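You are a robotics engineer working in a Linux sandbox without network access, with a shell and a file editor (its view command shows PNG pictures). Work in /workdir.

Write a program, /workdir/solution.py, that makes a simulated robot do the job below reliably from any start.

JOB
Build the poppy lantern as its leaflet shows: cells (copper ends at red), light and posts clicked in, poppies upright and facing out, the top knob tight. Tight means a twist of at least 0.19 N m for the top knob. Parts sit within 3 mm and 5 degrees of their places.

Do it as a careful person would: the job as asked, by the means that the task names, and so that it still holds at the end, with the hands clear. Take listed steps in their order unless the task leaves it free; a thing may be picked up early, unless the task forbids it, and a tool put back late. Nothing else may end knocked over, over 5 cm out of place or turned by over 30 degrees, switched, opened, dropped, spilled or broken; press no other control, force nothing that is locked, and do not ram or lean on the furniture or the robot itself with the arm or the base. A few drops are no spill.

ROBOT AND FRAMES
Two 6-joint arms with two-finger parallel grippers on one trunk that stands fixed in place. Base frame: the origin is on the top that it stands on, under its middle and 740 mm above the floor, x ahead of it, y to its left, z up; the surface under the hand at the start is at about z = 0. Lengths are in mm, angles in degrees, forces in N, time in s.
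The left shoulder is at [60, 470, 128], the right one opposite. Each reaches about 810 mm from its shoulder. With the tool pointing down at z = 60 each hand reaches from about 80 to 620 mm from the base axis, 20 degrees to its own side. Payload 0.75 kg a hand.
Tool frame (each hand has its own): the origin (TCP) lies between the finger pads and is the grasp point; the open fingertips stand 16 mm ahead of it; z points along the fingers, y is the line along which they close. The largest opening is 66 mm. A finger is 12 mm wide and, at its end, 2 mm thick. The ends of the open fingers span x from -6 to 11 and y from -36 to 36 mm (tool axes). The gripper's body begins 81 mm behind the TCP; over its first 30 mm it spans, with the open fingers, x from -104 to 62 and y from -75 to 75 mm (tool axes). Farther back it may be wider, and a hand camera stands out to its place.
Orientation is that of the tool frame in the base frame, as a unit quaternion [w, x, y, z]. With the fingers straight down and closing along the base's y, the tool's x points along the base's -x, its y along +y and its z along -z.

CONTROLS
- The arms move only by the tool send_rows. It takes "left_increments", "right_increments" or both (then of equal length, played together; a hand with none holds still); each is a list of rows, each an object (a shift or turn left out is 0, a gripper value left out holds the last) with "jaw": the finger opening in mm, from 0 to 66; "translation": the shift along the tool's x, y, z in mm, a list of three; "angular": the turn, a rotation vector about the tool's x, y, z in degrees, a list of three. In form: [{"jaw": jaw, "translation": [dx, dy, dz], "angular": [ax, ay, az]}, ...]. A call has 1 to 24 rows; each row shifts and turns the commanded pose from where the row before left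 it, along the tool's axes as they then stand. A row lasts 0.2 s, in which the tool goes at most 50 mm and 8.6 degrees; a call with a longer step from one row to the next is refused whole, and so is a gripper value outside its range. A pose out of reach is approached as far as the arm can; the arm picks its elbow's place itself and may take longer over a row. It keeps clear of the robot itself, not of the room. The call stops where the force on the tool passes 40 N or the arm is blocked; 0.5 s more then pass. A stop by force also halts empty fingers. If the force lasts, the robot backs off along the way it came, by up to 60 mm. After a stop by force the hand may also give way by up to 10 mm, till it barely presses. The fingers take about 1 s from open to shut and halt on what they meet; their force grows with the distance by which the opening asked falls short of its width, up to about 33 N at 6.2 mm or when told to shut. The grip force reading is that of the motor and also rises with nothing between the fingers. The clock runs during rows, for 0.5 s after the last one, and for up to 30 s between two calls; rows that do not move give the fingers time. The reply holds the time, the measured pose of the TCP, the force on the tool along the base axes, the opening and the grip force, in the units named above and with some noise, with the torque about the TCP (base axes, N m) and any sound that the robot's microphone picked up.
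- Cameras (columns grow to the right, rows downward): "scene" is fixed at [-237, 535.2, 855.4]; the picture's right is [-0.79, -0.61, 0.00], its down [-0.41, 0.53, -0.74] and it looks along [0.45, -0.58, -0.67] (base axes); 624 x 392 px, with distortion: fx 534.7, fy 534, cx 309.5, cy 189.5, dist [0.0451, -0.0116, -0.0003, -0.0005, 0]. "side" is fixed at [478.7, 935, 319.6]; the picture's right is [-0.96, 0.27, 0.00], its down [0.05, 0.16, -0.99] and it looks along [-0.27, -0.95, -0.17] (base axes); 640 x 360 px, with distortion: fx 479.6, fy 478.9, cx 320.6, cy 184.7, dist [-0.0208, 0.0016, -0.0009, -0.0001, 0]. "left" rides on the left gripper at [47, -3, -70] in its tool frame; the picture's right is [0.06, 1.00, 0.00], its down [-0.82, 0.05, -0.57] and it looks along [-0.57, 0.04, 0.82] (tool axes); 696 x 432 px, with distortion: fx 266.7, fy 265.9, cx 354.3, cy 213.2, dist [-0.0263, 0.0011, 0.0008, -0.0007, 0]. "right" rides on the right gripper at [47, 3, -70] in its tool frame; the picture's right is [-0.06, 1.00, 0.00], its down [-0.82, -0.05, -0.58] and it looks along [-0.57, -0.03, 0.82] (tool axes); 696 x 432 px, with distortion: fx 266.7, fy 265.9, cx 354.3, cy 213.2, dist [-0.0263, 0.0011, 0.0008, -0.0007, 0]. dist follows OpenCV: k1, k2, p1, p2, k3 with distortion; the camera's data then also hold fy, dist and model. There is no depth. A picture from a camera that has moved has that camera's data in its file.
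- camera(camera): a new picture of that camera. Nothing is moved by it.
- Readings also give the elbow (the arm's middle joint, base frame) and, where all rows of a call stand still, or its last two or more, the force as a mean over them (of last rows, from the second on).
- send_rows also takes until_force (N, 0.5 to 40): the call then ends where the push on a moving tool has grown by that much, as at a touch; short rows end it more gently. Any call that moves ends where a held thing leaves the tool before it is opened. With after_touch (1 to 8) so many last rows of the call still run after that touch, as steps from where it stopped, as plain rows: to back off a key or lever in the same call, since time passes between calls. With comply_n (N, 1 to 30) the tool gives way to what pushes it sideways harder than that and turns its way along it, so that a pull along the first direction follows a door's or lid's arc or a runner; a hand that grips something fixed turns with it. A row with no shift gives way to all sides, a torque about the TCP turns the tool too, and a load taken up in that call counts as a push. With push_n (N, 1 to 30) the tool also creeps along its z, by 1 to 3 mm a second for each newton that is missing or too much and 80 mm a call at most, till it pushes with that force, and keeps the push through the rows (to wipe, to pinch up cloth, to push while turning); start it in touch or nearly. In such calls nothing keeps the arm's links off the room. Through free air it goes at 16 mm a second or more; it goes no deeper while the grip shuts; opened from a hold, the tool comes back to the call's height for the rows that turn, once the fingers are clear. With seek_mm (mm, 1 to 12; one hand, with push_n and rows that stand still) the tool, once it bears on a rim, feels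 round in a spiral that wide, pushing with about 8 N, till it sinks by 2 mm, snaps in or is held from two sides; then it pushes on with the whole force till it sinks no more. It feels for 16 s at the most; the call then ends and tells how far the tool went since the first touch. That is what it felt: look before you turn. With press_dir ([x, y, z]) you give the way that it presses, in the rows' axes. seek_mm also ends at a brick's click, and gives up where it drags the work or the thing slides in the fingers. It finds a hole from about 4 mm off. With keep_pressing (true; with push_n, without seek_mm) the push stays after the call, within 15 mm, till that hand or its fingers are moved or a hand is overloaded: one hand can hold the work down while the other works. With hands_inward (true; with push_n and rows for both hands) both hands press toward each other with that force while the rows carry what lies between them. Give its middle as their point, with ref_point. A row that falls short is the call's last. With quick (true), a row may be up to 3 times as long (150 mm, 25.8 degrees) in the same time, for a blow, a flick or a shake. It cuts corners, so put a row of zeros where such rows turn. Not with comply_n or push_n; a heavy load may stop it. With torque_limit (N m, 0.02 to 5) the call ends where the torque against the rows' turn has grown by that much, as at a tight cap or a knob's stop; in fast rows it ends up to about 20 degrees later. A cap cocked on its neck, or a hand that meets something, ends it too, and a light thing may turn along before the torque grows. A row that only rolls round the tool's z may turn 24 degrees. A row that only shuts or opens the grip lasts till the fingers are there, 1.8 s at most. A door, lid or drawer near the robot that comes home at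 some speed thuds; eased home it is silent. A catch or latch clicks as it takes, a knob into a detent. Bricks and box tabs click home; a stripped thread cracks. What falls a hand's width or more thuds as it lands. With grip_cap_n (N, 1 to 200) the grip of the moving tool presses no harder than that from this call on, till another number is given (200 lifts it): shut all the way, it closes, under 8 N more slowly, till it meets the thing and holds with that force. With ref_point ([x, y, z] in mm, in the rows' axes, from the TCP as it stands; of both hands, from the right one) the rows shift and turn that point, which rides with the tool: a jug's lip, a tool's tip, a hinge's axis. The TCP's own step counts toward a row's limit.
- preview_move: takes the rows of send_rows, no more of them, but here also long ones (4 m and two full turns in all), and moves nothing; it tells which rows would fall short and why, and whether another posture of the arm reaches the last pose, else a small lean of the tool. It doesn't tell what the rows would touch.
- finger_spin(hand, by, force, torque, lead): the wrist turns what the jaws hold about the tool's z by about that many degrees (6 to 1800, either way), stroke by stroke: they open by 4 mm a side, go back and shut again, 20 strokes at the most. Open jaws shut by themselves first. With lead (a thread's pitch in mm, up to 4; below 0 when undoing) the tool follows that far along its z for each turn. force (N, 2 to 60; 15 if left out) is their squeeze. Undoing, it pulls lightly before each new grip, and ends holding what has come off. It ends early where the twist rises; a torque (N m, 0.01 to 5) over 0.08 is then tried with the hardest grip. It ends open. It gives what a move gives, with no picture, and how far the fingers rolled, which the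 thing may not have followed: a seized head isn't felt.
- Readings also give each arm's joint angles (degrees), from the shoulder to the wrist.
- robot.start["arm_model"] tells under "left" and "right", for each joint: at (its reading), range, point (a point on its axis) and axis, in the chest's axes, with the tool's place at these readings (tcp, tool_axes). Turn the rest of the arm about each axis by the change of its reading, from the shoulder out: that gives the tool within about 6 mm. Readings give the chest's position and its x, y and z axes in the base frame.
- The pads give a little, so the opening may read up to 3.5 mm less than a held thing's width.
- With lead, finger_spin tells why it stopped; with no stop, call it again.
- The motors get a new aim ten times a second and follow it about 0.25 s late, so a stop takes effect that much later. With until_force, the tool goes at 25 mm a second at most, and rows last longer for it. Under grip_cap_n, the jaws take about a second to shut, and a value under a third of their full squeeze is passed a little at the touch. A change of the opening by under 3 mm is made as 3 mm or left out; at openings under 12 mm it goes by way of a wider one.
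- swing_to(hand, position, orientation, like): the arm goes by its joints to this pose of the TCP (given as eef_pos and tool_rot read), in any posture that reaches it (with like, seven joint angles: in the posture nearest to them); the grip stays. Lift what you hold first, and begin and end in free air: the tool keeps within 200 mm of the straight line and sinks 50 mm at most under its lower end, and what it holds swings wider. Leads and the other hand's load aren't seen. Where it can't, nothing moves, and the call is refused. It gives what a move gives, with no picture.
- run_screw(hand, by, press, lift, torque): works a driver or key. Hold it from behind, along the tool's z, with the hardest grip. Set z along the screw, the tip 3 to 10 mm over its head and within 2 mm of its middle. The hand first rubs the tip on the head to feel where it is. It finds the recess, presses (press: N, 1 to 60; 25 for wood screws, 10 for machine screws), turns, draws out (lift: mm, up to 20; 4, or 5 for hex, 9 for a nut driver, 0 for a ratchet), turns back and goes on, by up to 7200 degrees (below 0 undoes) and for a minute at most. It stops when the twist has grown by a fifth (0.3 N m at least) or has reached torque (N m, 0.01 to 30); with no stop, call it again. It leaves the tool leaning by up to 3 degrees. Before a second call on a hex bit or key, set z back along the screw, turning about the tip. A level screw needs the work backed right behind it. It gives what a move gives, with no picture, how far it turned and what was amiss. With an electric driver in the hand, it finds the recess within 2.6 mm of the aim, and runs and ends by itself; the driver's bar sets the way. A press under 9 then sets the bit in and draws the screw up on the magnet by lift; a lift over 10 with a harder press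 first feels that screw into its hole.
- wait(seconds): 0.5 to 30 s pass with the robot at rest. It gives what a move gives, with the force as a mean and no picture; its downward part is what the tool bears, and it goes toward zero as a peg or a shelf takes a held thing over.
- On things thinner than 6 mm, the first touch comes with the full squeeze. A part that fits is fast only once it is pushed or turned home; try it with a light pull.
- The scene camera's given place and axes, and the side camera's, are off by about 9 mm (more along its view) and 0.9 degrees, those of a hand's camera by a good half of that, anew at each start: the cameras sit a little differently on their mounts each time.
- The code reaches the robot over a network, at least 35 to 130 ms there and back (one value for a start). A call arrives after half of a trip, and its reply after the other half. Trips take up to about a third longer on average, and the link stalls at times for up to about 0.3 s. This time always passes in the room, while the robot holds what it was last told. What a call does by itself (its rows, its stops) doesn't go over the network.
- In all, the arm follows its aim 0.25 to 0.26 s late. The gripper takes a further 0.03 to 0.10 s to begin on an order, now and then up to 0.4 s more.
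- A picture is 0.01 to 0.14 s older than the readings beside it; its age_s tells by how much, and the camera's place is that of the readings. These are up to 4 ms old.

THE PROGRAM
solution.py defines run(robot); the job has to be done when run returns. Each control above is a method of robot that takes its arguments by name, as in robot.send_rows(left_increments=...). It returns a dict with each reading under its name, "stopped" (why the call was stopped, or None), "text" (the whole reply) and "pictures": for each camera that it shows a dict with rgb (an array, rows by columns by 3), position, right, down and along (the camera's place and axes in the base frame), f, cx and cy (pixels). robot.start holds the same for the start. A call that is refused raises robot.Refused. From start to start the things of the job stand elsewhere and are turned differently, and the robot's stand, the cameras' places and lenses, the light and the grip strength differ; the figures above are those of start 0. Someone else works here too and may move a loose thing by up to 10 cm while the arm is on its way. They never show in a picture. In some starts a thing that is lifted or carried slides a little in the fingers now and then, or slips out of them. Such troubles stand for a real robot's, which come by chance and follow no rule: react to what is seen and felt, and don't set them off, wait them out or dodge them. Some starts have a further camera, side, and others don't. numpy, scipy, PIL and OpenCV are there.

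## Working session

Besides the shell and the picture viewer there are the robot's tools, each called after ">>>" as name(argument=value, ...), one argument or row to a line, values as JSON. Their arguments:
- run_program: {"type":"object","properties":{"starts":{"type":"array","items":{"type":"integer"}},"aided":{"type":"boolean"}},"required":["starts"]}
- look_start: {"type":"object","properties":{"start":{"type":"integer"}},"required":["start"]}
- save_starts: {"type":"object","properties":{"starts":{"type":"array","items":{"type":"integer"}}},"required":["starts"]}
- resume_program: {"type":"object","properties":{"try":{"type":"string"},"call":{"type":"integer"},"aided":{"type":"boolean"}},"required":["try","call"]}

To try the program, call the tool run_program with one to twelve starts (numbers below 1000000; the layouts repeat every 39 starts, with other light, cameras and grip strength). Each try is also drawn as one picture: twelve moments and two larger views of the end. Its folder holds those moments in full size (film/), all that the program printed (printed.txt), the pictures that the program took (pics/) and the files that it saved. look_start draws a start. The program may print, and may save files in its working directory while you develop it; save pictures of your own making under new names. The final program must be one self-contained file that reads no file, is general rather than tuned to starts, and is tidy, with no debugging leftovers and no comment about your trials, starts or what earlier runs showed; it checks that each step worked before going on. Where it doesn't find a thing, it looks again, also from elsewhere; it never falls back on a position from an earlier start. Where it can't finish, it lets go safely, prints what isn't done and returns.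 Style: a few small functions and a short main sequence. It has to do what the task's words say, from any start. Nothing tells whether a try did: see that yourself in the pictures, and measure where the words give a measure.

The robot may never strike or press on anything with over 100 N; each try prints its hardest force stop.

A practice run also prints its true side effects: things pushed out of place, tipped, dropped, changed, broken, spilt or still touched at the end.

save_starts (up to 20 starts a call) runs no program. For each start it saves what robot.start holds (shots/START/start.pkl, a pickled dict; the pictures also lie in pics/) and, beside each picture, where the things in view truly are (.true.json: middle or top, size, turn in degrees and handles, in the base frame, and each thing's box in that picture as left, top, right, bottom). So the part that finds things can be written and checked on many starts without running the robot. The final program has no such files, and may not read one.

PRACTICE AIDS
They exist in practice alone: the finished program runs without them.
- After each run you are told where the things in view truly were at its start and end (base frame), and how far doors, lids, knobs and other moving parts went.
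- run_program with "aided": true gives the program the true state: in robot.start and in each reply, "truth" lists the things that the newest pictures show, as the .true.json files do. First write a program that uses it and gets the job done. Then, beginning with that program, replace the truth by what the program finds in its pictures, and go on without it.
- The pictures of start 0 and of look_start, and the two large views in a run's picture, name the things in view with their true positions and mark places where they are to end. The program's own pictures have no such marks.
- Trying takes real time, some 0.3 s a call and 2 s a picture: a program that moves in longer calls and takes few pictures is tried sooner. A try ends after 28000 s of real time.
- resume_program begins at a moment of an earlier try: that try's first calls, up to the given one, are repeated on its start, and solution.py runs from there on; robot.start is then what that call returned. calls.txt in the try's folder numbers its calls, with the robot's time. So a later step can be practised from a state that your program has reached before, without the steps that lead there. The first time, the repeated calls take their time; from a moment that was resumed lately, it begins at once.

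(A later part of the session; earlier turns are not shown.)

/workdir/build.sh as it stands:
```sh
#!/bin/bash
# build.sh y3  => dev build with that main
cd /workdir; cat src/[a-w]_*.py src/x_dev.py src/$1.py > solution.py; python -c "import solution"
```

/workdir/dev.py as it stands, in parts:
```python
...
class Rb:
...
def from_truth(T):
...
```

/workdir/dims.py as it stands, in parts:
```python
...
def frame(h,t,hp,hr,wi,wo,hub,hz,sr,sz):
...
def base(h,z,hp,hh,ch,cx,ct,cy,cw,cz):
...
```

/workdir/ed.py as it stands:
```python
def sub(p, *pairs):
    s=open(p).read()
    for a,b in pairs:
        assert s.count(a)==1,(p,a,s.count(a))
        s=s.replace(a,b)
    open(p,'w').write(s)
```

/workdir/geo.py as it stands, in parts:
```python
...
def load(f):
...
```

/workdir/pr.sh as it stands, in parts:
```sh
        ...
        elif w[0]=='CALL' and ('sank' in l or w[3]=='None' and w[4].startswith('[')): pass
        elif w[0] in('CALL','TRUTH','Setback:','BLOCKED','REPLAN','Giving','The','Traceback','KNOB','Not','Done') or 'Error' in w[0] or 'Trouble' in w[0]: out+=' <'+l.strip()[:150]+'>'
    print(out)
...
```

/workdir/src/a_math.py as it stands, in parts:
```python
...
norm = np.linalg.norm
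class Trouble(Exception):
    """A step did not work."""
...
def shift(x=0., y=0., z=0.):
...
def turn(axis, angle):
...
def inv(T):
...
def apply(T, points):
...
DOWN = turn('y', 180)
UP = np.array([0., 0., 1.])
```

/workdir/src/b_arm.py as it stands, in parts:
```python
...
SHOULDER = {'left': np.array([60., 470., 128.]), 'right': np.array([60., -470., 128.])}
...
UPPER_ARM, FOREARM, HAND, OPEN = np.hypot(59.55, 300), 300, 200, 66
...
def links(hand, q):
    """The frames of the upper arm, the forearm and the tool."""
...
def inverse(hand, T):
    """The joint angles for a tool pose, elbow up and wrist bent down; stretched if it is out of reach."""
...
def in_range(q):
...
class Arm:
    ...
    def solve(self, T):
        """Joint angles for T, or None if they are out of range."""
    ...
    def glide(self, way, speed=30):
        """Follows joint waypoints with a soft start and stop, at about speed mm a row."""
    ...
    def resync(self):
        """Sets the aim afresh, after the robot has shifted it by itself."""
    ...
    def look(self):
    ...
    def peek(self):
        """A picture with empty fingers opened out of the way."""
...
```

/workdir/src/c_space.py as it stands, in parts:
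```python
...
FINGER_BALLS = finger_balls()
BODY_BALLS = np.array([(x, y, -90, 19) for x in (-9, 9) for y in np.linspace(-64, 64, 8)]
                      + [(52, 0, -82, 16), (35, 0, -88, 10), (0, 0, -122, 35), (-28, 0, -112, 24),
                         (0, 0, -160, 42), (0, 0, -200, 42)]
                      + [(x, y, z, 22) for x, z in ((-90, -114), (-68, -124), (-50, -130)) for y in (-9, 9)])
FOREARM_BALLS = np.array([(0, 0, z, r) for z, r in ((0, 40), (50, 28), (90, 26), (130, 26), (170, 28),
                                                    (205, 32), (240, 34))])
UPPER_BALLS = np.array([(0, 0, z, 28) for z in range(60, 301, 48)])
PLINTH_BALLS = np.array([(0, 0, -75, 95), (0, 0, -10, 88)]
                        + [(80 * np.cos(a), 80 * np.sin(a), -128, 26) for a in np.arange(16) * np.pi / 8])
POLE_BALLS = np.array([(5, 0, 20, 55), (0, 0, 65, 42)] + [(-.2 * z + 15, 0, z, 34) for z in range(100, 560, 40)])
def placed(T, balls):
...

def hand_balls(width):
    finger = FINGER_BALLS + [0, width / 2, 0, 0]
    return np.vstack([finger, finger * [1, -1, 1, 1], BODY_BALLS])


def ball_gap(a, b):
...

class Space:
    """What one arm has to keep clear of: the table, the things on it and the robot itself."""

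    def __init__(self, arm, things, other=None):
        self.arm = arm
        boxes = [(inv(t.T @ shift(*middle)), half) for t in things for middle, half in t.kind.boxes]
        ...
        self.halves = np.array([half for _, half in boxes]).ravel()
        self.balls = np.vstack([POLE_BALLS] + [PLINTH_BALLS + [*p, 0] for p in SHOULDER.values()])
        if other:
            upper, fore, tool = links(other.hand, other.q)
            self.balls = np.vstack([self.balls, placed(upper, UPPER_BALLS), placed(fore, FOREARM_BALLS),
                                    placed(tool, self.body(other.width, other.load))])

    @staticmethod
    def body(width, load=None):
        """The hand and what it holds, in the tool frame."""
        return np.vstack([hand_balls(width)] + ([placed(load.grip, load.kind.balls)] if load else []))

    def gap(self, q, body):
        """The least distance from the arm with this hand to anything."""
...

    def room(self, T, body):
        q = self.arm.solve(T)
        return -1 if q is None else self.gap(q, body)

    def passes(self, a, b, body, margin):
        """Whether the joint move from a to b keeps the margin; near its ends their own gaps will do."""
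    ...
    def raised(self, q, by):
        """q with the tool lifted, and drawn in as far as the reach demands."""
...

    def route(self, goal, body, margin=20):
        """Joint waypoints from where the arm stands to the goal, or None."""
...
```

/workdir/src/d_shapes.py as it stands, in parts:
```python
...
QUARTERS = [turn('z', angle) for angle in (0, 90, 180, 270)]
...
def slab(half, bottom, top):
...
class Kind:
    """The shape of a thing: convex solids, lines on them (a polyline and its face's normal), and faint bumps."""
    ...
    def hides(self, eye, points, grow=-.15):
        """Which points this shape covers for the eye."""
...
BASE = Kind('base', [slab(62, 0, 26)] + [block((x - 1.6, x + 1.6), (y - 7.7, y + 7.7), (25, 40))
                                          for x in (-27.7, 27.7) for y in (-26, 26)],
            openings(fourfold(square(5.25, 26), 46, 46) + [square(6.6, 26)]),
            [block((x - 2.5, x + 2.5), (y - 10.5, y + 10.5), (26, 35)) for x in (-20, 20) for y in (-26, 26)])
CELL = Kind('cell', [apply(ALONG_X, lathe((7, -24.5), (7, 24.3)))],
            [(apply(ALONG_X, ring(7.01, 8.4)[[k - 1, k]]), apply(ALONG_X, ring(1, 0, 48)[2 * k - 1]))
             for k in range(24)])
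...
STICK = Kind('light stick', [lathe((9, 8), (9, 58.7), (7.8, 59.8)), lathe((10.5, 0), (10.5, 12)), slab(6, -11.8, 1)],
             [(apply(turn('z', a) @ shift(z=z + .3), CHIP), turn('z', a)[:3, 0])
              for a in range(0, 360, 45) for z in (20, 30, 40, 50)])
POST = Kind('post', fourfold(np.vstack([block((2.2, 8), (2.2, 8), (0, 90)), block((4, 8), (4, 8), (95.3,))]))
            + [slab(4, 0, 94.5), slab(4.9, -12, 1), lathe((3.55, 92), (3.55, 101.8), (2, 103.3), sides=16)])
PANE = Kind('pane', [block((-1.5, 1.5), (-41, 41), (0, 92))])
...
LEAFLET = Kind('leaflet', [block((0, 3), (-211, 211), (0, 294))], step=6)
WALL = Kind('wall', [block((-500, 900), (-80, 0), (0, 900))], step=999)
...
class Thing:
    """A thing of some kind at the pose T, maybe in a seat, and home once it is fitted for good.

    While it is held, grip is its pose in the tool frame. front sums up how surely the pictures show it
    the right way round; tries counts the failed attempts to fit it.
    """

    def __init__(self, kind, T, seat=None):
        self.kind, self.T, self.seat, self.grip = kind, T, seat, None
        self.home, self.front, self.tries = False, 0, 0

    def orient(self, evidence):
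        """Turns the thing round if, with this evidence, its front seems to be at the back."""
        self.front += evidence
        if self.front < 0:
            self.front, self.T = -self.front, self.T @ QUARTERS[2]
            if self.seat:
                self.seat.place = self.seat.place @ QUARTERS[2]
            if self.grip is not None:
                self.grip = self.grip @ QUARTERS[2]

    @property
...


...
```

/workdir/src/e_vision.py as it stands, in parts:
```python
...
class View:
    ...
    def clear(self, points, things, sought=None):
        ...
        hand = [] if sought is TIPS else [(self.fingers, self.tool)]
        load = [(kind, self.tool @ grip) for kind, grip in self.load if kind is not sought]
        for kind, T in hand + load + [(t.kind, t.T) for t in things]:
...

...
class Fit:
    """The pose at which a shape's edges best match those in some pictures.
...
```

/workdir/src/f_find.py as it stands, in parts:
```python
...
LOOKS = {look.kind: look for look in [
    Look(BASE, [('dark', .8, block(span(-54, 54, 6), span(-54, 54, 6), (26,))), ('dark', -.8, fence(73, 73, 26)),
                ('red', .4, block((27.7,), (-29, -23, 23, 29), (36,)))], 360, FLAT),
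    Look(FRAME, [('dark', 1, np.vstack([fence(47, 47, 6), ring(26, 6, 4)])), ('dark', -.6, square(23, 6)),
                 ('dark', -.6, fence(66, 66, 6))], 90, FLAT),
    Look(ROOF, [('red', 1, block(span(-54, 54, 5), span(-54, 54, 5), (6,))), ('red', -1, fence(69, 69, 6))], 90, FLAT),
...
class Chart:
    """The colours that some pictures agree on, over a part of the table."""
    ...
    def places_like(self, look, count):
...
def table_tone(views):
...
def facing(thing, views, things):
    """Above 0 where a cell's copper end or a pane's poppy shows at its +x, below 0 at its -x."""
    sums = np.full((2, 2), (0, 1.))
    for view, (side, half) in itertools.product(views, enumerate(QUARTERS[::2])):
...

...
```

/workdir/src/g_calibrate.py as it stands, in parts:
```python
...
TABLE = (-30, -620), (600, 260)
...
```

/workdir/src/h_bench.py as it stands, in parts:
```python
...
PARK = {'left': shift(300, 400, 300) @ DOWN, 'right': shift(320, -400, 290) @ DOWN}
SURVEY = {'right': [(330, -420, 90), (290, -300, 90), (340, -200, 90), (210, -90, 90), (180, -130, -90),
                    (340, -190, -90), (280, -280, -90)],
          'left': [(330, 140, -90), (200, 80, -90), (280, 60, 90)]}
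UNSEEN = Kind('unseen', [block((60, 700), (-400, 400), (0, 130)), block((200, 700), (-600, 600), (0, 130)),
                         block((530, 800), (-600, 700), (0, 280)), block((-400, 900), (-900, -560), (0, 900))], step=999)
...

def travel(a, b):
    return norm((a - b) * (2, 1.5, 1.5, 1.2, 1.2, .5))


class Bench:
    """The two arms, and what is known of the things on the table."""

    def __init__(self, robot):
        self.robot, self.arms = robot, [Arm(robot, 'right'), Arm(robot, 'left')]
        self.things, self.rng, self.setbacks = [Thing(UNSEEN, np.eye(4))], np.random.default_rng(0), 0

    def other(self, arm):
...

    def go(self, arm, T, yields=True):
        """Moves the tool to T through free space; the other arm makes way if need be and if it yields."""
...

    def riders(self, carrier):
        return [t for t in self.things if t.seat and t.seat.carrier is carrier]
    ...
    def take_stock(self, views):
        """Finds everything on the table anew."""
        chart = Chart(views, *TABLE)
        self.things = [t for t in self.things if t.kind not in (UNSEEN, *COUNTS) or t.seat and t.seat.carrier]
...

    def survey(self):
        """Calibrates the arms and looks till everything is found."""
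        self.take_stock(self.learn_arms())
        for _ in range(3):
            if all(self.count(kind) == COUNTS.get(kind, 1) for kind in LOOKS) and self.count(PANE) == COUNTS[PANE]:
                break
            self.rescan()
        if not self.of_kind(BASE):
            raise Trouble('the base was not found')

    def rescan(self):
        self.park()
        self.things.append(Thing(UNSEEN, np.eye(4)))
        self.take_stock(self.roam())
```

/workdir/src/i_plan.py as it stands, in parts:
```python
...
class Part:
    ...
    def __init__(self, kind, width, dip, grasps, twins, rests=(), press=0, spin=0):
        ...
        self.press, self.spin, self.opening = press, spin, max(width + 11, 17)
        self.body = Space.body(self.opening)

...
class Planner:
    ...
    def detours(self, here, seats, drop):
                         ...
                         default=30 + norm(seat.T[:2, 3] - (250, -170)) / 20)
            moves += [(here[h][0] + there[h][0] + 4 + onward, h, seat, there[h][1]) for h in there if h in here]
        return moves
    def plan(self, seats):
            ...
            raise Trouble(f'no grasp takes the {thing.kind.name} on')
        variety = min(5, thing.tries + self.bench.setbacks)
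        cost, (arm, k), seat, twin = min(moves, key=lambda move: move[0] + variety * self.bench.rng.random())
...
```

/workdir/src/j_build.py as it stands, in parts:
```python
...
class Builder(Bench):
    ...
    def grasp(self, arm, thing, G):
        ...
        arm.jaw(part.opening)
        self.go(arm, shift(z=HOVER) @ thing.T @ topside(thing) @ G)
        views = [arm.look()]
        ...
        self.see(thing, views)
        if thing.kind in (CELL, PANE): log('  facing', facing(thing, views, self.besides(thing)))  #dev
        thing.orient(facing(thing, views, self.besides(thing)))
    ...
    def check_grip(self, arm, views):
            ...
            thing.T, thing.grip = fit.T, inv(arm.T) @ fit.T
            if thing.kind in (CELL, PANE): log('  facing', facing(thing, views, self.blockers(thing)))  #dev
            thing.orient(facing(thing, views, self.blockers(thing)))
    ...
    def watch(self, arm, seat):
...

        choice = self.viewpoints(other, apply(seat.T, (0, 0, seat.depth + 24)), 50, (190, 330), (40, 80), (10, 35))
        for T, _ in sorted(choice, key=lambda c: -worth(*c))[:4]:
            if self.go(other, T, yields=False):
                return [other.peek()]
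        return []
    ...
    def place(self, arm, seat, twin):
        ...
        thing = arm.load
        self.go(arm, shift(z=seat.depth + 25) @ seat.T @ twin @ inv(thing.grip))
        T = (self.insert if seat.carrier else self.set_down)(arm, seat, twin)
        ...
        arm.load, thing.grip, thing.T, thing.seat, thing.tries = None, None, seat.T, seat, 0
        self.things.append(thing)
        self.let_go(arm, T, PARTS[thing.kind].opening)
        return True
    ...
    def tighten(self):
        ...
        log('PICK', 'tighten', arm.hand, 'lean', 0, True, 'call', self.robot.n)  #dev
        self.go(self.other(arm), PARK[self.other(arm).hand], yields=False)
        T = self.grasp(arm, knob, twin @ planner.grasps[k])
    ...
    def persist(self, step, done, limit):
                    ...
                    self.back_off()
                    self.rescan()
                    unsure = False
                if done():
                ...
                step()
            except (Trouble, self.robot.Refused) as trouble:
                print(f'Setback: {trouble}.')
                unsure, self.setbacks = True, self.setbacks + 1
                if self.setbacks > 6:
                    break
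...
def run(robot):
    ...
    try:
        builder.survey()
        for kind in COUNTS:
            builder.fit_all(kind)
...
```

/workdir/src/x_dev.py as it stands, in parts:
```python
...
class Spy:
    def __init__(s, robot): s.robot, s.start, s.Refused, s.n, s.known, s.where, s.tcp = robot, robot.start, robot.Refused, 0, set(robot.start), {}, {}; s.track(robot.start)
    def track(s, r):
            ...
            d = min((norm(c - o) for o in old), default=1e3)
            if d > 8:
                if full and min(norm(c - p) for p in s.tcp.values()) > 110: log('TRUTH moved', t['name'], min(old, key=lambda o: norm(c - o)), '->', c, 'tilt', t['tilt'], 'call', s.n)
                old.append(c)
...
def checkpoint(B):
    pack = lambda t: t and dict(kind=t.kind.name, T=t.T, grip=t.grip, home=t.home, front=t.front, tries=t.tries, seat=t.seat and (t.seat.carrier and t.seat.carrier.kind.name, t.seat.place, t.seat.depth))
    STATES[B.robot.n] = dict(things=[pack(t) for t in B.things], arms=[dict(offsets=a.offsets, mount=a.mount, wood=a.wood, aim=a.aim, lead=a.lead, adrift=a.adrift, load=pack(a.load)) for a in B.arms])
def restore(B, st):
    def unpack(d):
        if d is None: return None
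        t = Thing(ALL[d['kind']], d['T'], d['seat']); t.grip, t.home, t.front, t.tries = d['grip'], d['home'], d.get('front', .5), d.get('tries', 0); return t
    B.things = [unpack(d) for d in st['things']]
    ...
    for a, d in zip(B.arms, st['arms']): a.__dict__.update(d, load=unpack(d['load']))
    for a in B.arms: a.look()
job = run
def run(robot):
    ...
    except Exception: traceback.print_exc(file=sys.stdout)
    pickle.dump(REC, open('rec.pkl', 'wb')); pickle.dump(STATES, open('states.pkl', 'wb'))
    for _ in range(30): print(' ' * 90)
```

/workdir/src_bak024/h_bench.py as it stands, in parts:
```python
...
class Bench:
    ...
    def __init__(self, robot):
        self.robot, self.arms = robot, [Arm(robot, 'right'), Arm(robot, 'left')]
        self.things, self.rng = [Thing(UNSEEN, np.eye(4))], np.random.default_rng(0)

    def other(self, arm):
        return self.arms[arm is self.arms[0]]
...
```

```bash
cd /workdir && cat > /tmp/e1.py <<'E'
from ed import sub
sub('src/c_space.py',
('''def hand_balls(width):
    finger = FINGER_BALLS + [0, width / 2, 0, 0]
    return np.vstack([finger, finger * [1, -1, 1, 1], BODY_BALLS])
''','''def hand_balls(width, load=None):
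    """The hand and what it holds, in the tool frame."""
    finger = FINGER_BALLS + [0, width / 2, 0, 0]
    held = [placed(load.grip, load.kind.balls)] if load else []
    return np.vstack([finger, finger * [1, -1, 1, 1], BODY_BALLS, *held])


def arm_balls(arm, q):
    parts = UPPER_BALLS, FOREARM_BALLS, hand_balls(arm.width, arm.load)
    return np.vstack([placed(T, balls) for T, balls in zip(links(arm.hand, q), parts)])


def column(arm, T, dive):
    """The room that an arm takes to work its way so far down from the tool pose T."""
    heights = np.linspace(20, -dive, int(dive / 25) + 2)
    return np.vstack([arm_balls(arm, inverse(arm.hand, shift(z=z) @ T)) for z in heights]) + (0, 0, 0, 10)
'''),
('''class Space:
    """What one arm has to keep clear of: the table, the things on it and the robot itself."""

    def __init__(self, arm, things, other=None):
''','''def travel(a, b):
    return norm((a - b) * (2, 1.5, 1.5, 1.2, 1.2, .5))


class Space:
    """What one arm has to keep clear of: the table, the things on it, the robot itself and some further balls."""

    def __init__(self, arm, things, *balls):
'''),
('''for p in SHOULDER.values()])
        if other:
            upper, fore, tool = links(other.hand, other.q)
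            self.balls = np.vstack([self.balls, placed(upper, UPPER_BALLS), placed(fore, FOREARM_BALLS),
                                    placed(tool, self.body(other.width, other.load))])

    @staticmethod
    def body(width, load=None):
        """The hand and what it holds, in the tool frame."""
        return np.vstack([hand_balls(width)] + ([placed(load.grip, load.kind.balls)] if load else []))
''','''for p in SHOULDER.values()] + [*balls])
'''),
('''self.balls = np.vstack([POLE_BALLS] + [PLINTH_BALLS + [*p, 0] for p in SHOULDER.values()] + [*balls])''',
 '''self.balls = np.vstack([POLE_BALLS, *(PLINTH_BALLS + [*p, 0] for p in SHOULDER.values()), *balls])'''),
('''    def room(self, T, body):
        q = self.arm.solve(T)
        return -1 if q is None else self.gap(q, body)

''',''))
s=open('src/c_space.py').read()
s=s[:s.index('    def route(')]+'''    def extend(self, ways, q, body, margin):
        """One of the nearest of these ways, carried on to q; None if none of them gets there."""
        nearest = sorted(ways, key=lambda way: sum(map(travel, way, way[1:])) / 2 + travel(way[-1], q))[:3]
        return next((way + [q] for way in nearest if self.passes(way[-1], q, body, margin)), None)

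    def route(self, goal, body, margin=20):
        """Joint waypoints from where the arm stands to the goal, or None. Ways grow from both ends till they meet."""
        ends, rng = (self.arm.q, goal), np.random.default_rng(0)
        if self.passes(*ends, body, margin):
            return [goal]
        trees = [[[end]] for end in ends]
        for attempt, side in itertools.product(range(150), (0, 1)):
            q = self.raised(ends[side], (40, 80, 130, 200)[attempt % 4])
            if attempt > 3:
                q = q + rng.uniform(0, .6) * (ends[1 - side] - q) + rng.normal(0, [20, 12, 16, 25, 20, 40])
            near = in_range(q) and self.gap(q, body) > margin and self.extend(trees[side], q, body, margin)
            if near:
                trees[side].append(near)
                far = self.extend(trees[1 - side], q, body, margin)
                if far:
                    first, second = (far, near) if side else (near, far)
                    return first[1:] + second[-2::-1]
        return None


'''
open('src/c_space.py','w').write(s)

sub('src/d_shapes.py',
('''POST = Kind('post',''','''SHAFT, FOOT = Kind('shaft', STICK.solids[:2]), Kind('foot', [slab(6, -11.8, 0)], step=1)
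POST = Kind('post','''),
('''    the right way round; tries counts the failed attempts to fit it.
''','''    the right way round; tries counts the failed attempts to fit it, hops how often it was set down on the way.
'''),
('''        self.home, self.front, self.tries = False, 0, 0
''','''        self.home, self.front, self.tries, self.hops = False, 0, 0, 0
'''),
('''        """Turns the thing round if, with this evidence, its front seems to be at the back."""
        self.front += evidence
        if self.front < 0:
            self.front, self.T = -self.front, self.T @ QUARTERS[2]
            if self.seat:
                self.seat.place = self.seat.place @ QUARTERS[2]
            if self.grip is not None:
                self.grip = self.grip @ QUARTERS[2]
''','''        """Turns the thing to its look-alike pose if, with this evidence, that one is likelier."""
        self.front += evidence
        if self.front < 0:
            flip = turn('z', 45 if self.kind is STICK else 180)
            self.front, self.T = -self.front, self.T @ flip
            if self.seat:
                self.seat.place = self.seat.place @ flip
            if self.grip is not None:
                self.grip = self.grip @ flip
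'''))
sub('src/e_vision.py',('if kind is not sought]','if sought not in (kind, FOOT)]'))
sub('src/f_find.py',
('''    """Above 0 where a cell's copper end or a pane's poppy shows at its +x, below 0 at its -x."""
''','''    """Above 0 where a cell's copper end, a pane's poppy or a flat of the stick's foot shows at +x, else below 0."""
    if thing.kind is STICK:
        flat, corner = (Fit(FOOT, thing.T @ turn('z', spin), (.3, .3, .3, .1, .1, 4), views,
                            things + [Thing(SHAFT, thing.T)], (2.5, 2), .1) for spin in (0, 45))
        return flat.merit - corner.merit
'''))
s=open('src/h_bench.py').read()
a=s.index('    def go(self'); b=s.index('    def riders(')
s=s[:a]+'''    def reach(self, arm, T, dive=0):
        """Moves the tool to T, if there is a free way and room to go so far down from there; tells whether it did."""
        goal, other = arm.solve(T), arm_balls(self.other(arm), self.other(arm).q)
        if goal is None or ball_gap(column(arm, T, dive), other) < 15:
            return False
        way = Space(arm, self.things, other).route(goal, hand_balls(arm.width, arm.load))
        if way:
            arm.glide(way)
        return bool(way)

    def retire(self, arm):
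        if arm.adrift:
            arm.resync()
        return self.reach(arm, PARK[arm.hand])

    def go(self, arm, T, dive):
        """Moves the tool to T, to go so far down from there; the other arm makes way if need be."""
        if not (self.reach(arm, T, dive) or self.retire(self.other(arm)) and self.reach(arm, T, dive)):
            raise Trouble(f'the {arm.hand} arm has no free way')

    def park(self):
        for arm in [arm for arm in self.arms if not self.retire(arm)]:
            self.retire(arm)

    def viewpoints(self, arm, point, count, distances, slopes, asides=(16, 16), dive=0):
        """Tool poses, with their joint angles, that show the point and leave the other arm room to dive."""
        space, found = Space(arm, self.things, column(self.other(arm), self.other(arm).T, dive)), []
        body = hand_balls(arm.width if arm.load else OPEN, arm.load)
        for _ in range(100 * count):
            T = view_pose(point, *self.rng.uniform(*np.transpose([distances, (-180, 180), slopes, (-60, 60), asides])))
            q = arm.solve(T)
            if q is not None and space.gap(q, body) > 25:
                eye = (T @ arm.mount)[:3, 3]
                if not any(t.kind.hides(apply(inv(t.T), eye), apply(inv(t.T), [point]))[0]
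                           for t in self.things if t.kind is not UNSEEN):
                    found.append((T, q))
            if len(found) == count:
                break
        return found

    def tour(self, arm, poses):
        """Pictures from those of these tool poses that the arm gets to."""
        return [arm.peek() for T in poses if self.reach(arm, T)]

    def overview(self, arm):
        self.park()
        views = self.tour(arm, (shift(x, y, 270) @ turn('z', yaw) @ DOWN for x, y, yaw in OVERVIEW[arm.hand]))
        arm.wood = table_tone(views)
        return views

    def circle(self, arm, point, count=8):
        """Pictures of a point from postures that differ as much as they can."""
        choice = self.viewpoints(arm, point, 150, (200, 330), (0, 50))
        chosen = sorted(choice, key=lambda c: travel(c[1], arm.q))[:1]
        while len(chosen) < min(count, len(choice)):
            chosen.append(max(choice, key=lambda c: min(travel(c[1], q) for _, q in chosen)))
        return self.tour(arm, (T for T, _ in sorted(chosen, key=lambda c: -c[1][5])))

    def roam(self, arm):
        """Pictures of the arm's side of the table, from places drawn afresh."""
        self.park()
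        choices = (self.viewpoints(arm, np.array([x, y, 0]), 6, (300, 400), (0, 40)) for x, y in SIGHTS[arm.hand])
        return self.tour(arm, (min(choice, key=lambda c: travel(c[1], arm.q))[0] for choice in choices if choice))

    def learn_arms(self):
        """Calibrates the arms on the base; returns the pictures that show the whole table."""
        views, close = [], []
        for attempt in range(3):
            for arm in self.arms:
                views += self.overview(arm)
                (_, base), = Chart([v for v in views if v.arm is self.arms[0]], *TABLE).places_like(LOOKS[BASE], 1)
                close += self.circle(arm, base[:3, 3] + 21 * UP)
            if calibrate(self.arms, views + close, base):
                return views
        raise Trouble('the cameras could not be calibrated')

'''+s[b:]
s=s[:s.index('    def survey(')]+'''    def survey(self):
        """Finds everything on the table anew; the first time, calibrates the arms too."""
        self.park()
        self.things.append(Thing(UNSEEN, np.eye(4)))
        self.take_stock([view for arm in self.arms for view in self.roam(arm)] if self.surveys else self.learn_arms())
        self.surveys += 1

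    def surveyed(self):
        """Whether everything is found, or at least the base, with more looking unlikely to help."""
        complete = all(self.count(kind) == COUNTS.get(kind, 1) for kind in (*LOOKS, PANE))
        return complete or self.surveys > 3 and self.of_kind(BASE)


'''
open('src/h_bench.py','w').write(s)
sub('src/h_bench.py',
('''SURVEY = {'right': [(330, -420, 90), (290, -300, 90), (340, -200, 90), (210, -90, 90), (180, -130, -90),
                    (340, -190, -90), (280, -280, -90)],
          'left': [(330, 140, -90), (200, 80, -90), (280, 60, 90)]}
''','''OVERVIEW = {'right': [(330, -420, 90), (290, -300, 90), (340, -200, 90), (210, -90, 90), (180, -130, -90),
                      (340, -190, -90), (280, -280, -90)],
            'left': [(330, 140, -90), (200, 80, -90), (280, 60, 90)]}
SIGHTS = {'right': [(360, -430), (170, -330), (360, -230), (170, -170), (330, -60)],
          'left': [(170, 0), (360, 40), (250, 120)]}
'''),
('''def travel(a, b):
    return norm((a - b) * (2, 1.5, 1.5, 1.2, 1.2, .5))


''',''),
('''        self.things, self.rng, self.setbacks = [Thing(UNSEEN, np.eye(4))], np.random.default_rng(0), 0
''','''        self.things, self.rng = [Thing(UNSEEN, np.eye(4))], np.random.default_rng(0)
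        self.surveys = self.setbacks = 0
'''),
('''        """Finds everything on the table anew."""
        chart''','''        """Finds in these pictures the carriers and all parts that lie loose."""
        chart'''))
sub('src/i_plan.py',
('Space.body(self.opening)','hand_balls(self.opening)'),
('''            moves += [(here[h][0] + there[h][0] + 4 + onward, h, seat, there[h][1]) for h in there if h in here]''',
'''            onward += 4 + 5 * self.thing.hops
            moves += [(here[h][0] + there[h][0] + onward, h, seat, there[h][1]) for h in there if h in here]'''),
('variety = min(5, thing.tries + self.bench.setbacks)','variety = min(5, thing.tries + max(0, thing.hops - 1) + self.bench.setbacks)'))
sub('src/j_build.py',
('self.go(arm, shift(z=HOVER) @ thing.T @ topside(thing) @ G)','self.go(arm, shift(z=HOVER) @ thing.T @ topside(thing) @ G, HOVER)'),
('''        if thing.kind in (CELL, PANE): log('  facing', facing(thing, views, self.besides(thing)))  #dev''','''        if thing.kind in (CELL, PANE, STICK): log('  facing', facing(thing, views, self.besides(thing)))  #dev'''),
('''            if thing.kind in (CELL, PANE): log('  facing', facing(thing, views, self.blockers(thing)))  #dev''','''            if thing.kind in (CELL, PANE, STICK): log('  facing', facing(thing, views, self.blockers(thing)))  #dev'''),
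('''        choice = self.viewpoints(other, apply(seat.T, (0, 0, seat.depth + 24)), 50, (190, 330), (40, 80), (10, 35))
        for T, _ in sorted(choice, key=lambda c: -worth(*c))[:4]:
            if self.go(other, T, yields=False):
''','''        point = apply(seat.T, (0, 0, seat.depth + 24))
        choice = self.viewpoints(other, point, 50, (190, 330), (40, 80), (10, 35), seat.depth + 30)
        for T, _ in sorted(choice, key=lambda c: -worth(*c))[:4]:
            if self.reach(other, T):
'''),
('self.go(arm, shift(z=seat.depth + 25) @ seat.T @ twin @ inv(thing.grip))','self.go(arm, shift(z=seat.depth + 25) @ seat.T @ twin @ inv(thing.grip), seat.depth + 30)'),
('''        self.things.append(thing)
        self.let_go''','''        thing.hops += 1
        self.things.append(thing)
        self.let_go'''),
('self.go(self.other(arm), PARK[self.other(arm).hand], yields=False)','self.retire(self.other(arm))'),
('''                    self.rescan()
''','''                    self.survey()
'''),
('''            except (Trouble, self.robot.Refused) as trouble:
                print(f'Setback: {trouble}.')
''','''            except (Trouble, ValueError, self.robot.Refused) as trouble:
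                print(f'Setback: {trouble}.')
                if isinstance(trouble, ValueError): traceback.print_exc(file=sys.stdout)  #dev
'''),
('if self.setbacks > 6:','if self.setbacks > 9:'),
('        builder.survey()\n','        builder.persist(builder.survey, builder.surveyed, 8)\n'))
E
python /tmp/e1.py 2>&1 | tail -3; PYTHONPATH=. python /tmp/e1.py 2>&1 | tail -3; git status 2>/dev/null | head -1; diff -rq src src_bak025
```

```text
    assert s.count(a)==1,(p,a,s.count(a))
           ^^^^^^^^^^^^^
AssertionError: ('src/c_space.py', 'def hand_balls(width):\n    finger = FINGER_BALLS + [0, width / 2, 0, 0]\n    return np.vstack([finger, finger * [1, -1, 1, 1], BODY_BALLS])\n', 0)
Files src/c_space.py and src_bak025/c_space.py differ
Files src/d_shapes.py and src_bak025/d_shapes.py differ
Files src/e_vision.py and src_bak025/e_vision.py differ
Files src/f_find.py and src_bak025/f_find.py differ
Files src/h_bench.py and src_bak025/h_bench.py differ
Files src/i_plan.py and src_bak025/i_plan.py differ
Files src/j_build.py and src_bak025/j_build.py differ
```

```bash
cd /workdir && python - <<'E'
from ed import sub
sub('src/j_build.py',
('''        thing.hops += 1
''','''        thing.hops, thing.front = thing.hops + 1, 0 if thing.kind is STICK else thing.front  # the stick may roll
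'''))
sub('src/x_dev.py',
('''            if d > 8:
                if full and min(norm(c - p) for p in s.tcp.values()) > 110: log(''','''            if t['name'] == 'lantern cell' and 33 < c[2] < 42 and min(norm(c - p) for p in s.tcp.values()) > 60: s.cells[tuple((c[:2] / 25).round())] = t
            if d > 8:
                if full and c[2] < 110 and min(norm(c - p) for p in s.tcp.values()) > 110 and norm(c[:2] - s.where.get('lantern base', [np.zeros(3)])[-1][:2]) > 75 * (t['name'] != 'lantern base') - 1: log('''),
("{}, {}; s.track(robot.start)","{}, {}; s.cells = {}; s.track(robot.start)"),
("    pickle.dump(REC,","    for t in spy.cells.values(): log('CELL', t['centre'], t['tilt'], t['foot_top_z'], t['yaw'])\n    pickle.dump(REC,"),
("tries=t.tries, seat","tries=t.tries, hops=t.hops, seat"),
("d.get('tries', 0); return t","d.get('tries', 0); t.hops = d.get('hops', 0); return t"),
("    for a in B.arms: a.look()","    for a in B.arms: a.look()\n    B.surveys = 1"))
sub('pr.sh',("'Not','Done')","'Not','Done','CELL')"))
E
./build.sh y4 && grep -n "Space\.\|yields\|look_from\|rescan" src/[a-j]_*.py
cat > t62.py <<'E'
# router test: random viewpoints on the layouts, with UNSEEN
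from dev import *
import sys
for k in map(int,sys.argv[1:]):
    st=pickle.load(open(f'shots/{k}/start.pkl','rb')); B=Bench(Rb(st)); L=from_truth({str(i):[t] for i,t in enumerate(true_things(k)) if "centre" in t}); base=[t for t in L if t.kind is BASE][0]
    for name,things,args in ('unseen',B.things,((200,330),(0,50))),('known',L+[Thing(WALL,shift(y=-580)),Thing(BEYOND,np.eye(4)),Thing(LEAFLET,shift(500,-80)@turn('y',25))],((190,330),(40,80),(10,35))):
        B.things=things; out=[]
        for arm in B.arms:
            for a in B.arms: a.reading=inverse(a.hand,PARK[a.hand])
            vp=B.viewpoints(arm,base.T[:3,3]+[0,0,50],12,*args); n=[]; t0=time.time()
            for T,q in vp:
                o=B.other(arm); way=Space(arm,B.things,arm_balls(o,o.q)).route(q,hand_balls(66))
                n.append('x' if way is None else '%d'%len(way)+('(%.1f)'%r if (r:=sum(map(travel,[arm.q]+way,way))/travel(arm.q,q))>1.8 else ''))
                if way: arm.reading=q
            out+=[''.join(n),'%.1fs'%(time.time()-t0)]
        print(k,name,*out,end=' | ')
    print()
E
OMP_NUM_THREADS=1 python t62.py 6 0 2 5 7 13 20 30
```

```text
6 unseen 111111111111 0.1s 111131111111 0.2s | 6 known 131213114131 0.6s 111135111414 0.4s | 
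0 unseen 111111112111 0.2s 111111311111 0.1s | 0 known 111212111711 0.3s 111111111114 0.2s | 
2 unseen 111111212111 0.2s 111111131111 0.1s | 2 known 151161251116 0.4s 215111651111 0.3s | 
5 unseen 111111111111 0.1s 111131111111 0.2s | 5 known 111312113111 0.4s 147715511556 0.7s | 
7 unseen 111111213111 0.2s 111111311111 0.2s | 7 known 112113111715 0.5s 161511166111 0.4s | 
13 unseen 111111111111 0.1s 111131111111 0.2s | 13 known 133212113111 0.6s 141136114165 0.5s | 
20 unseen 111111111111 0.1s 111113111111 0.1s | 20 known 112441111112 0.3s 111111144111 0.3s | 
30 unseen 111111111311 0.2s 111111311111 0.2s | 30 known 115113111711 0.4s 144111166111 0.3s | 
```

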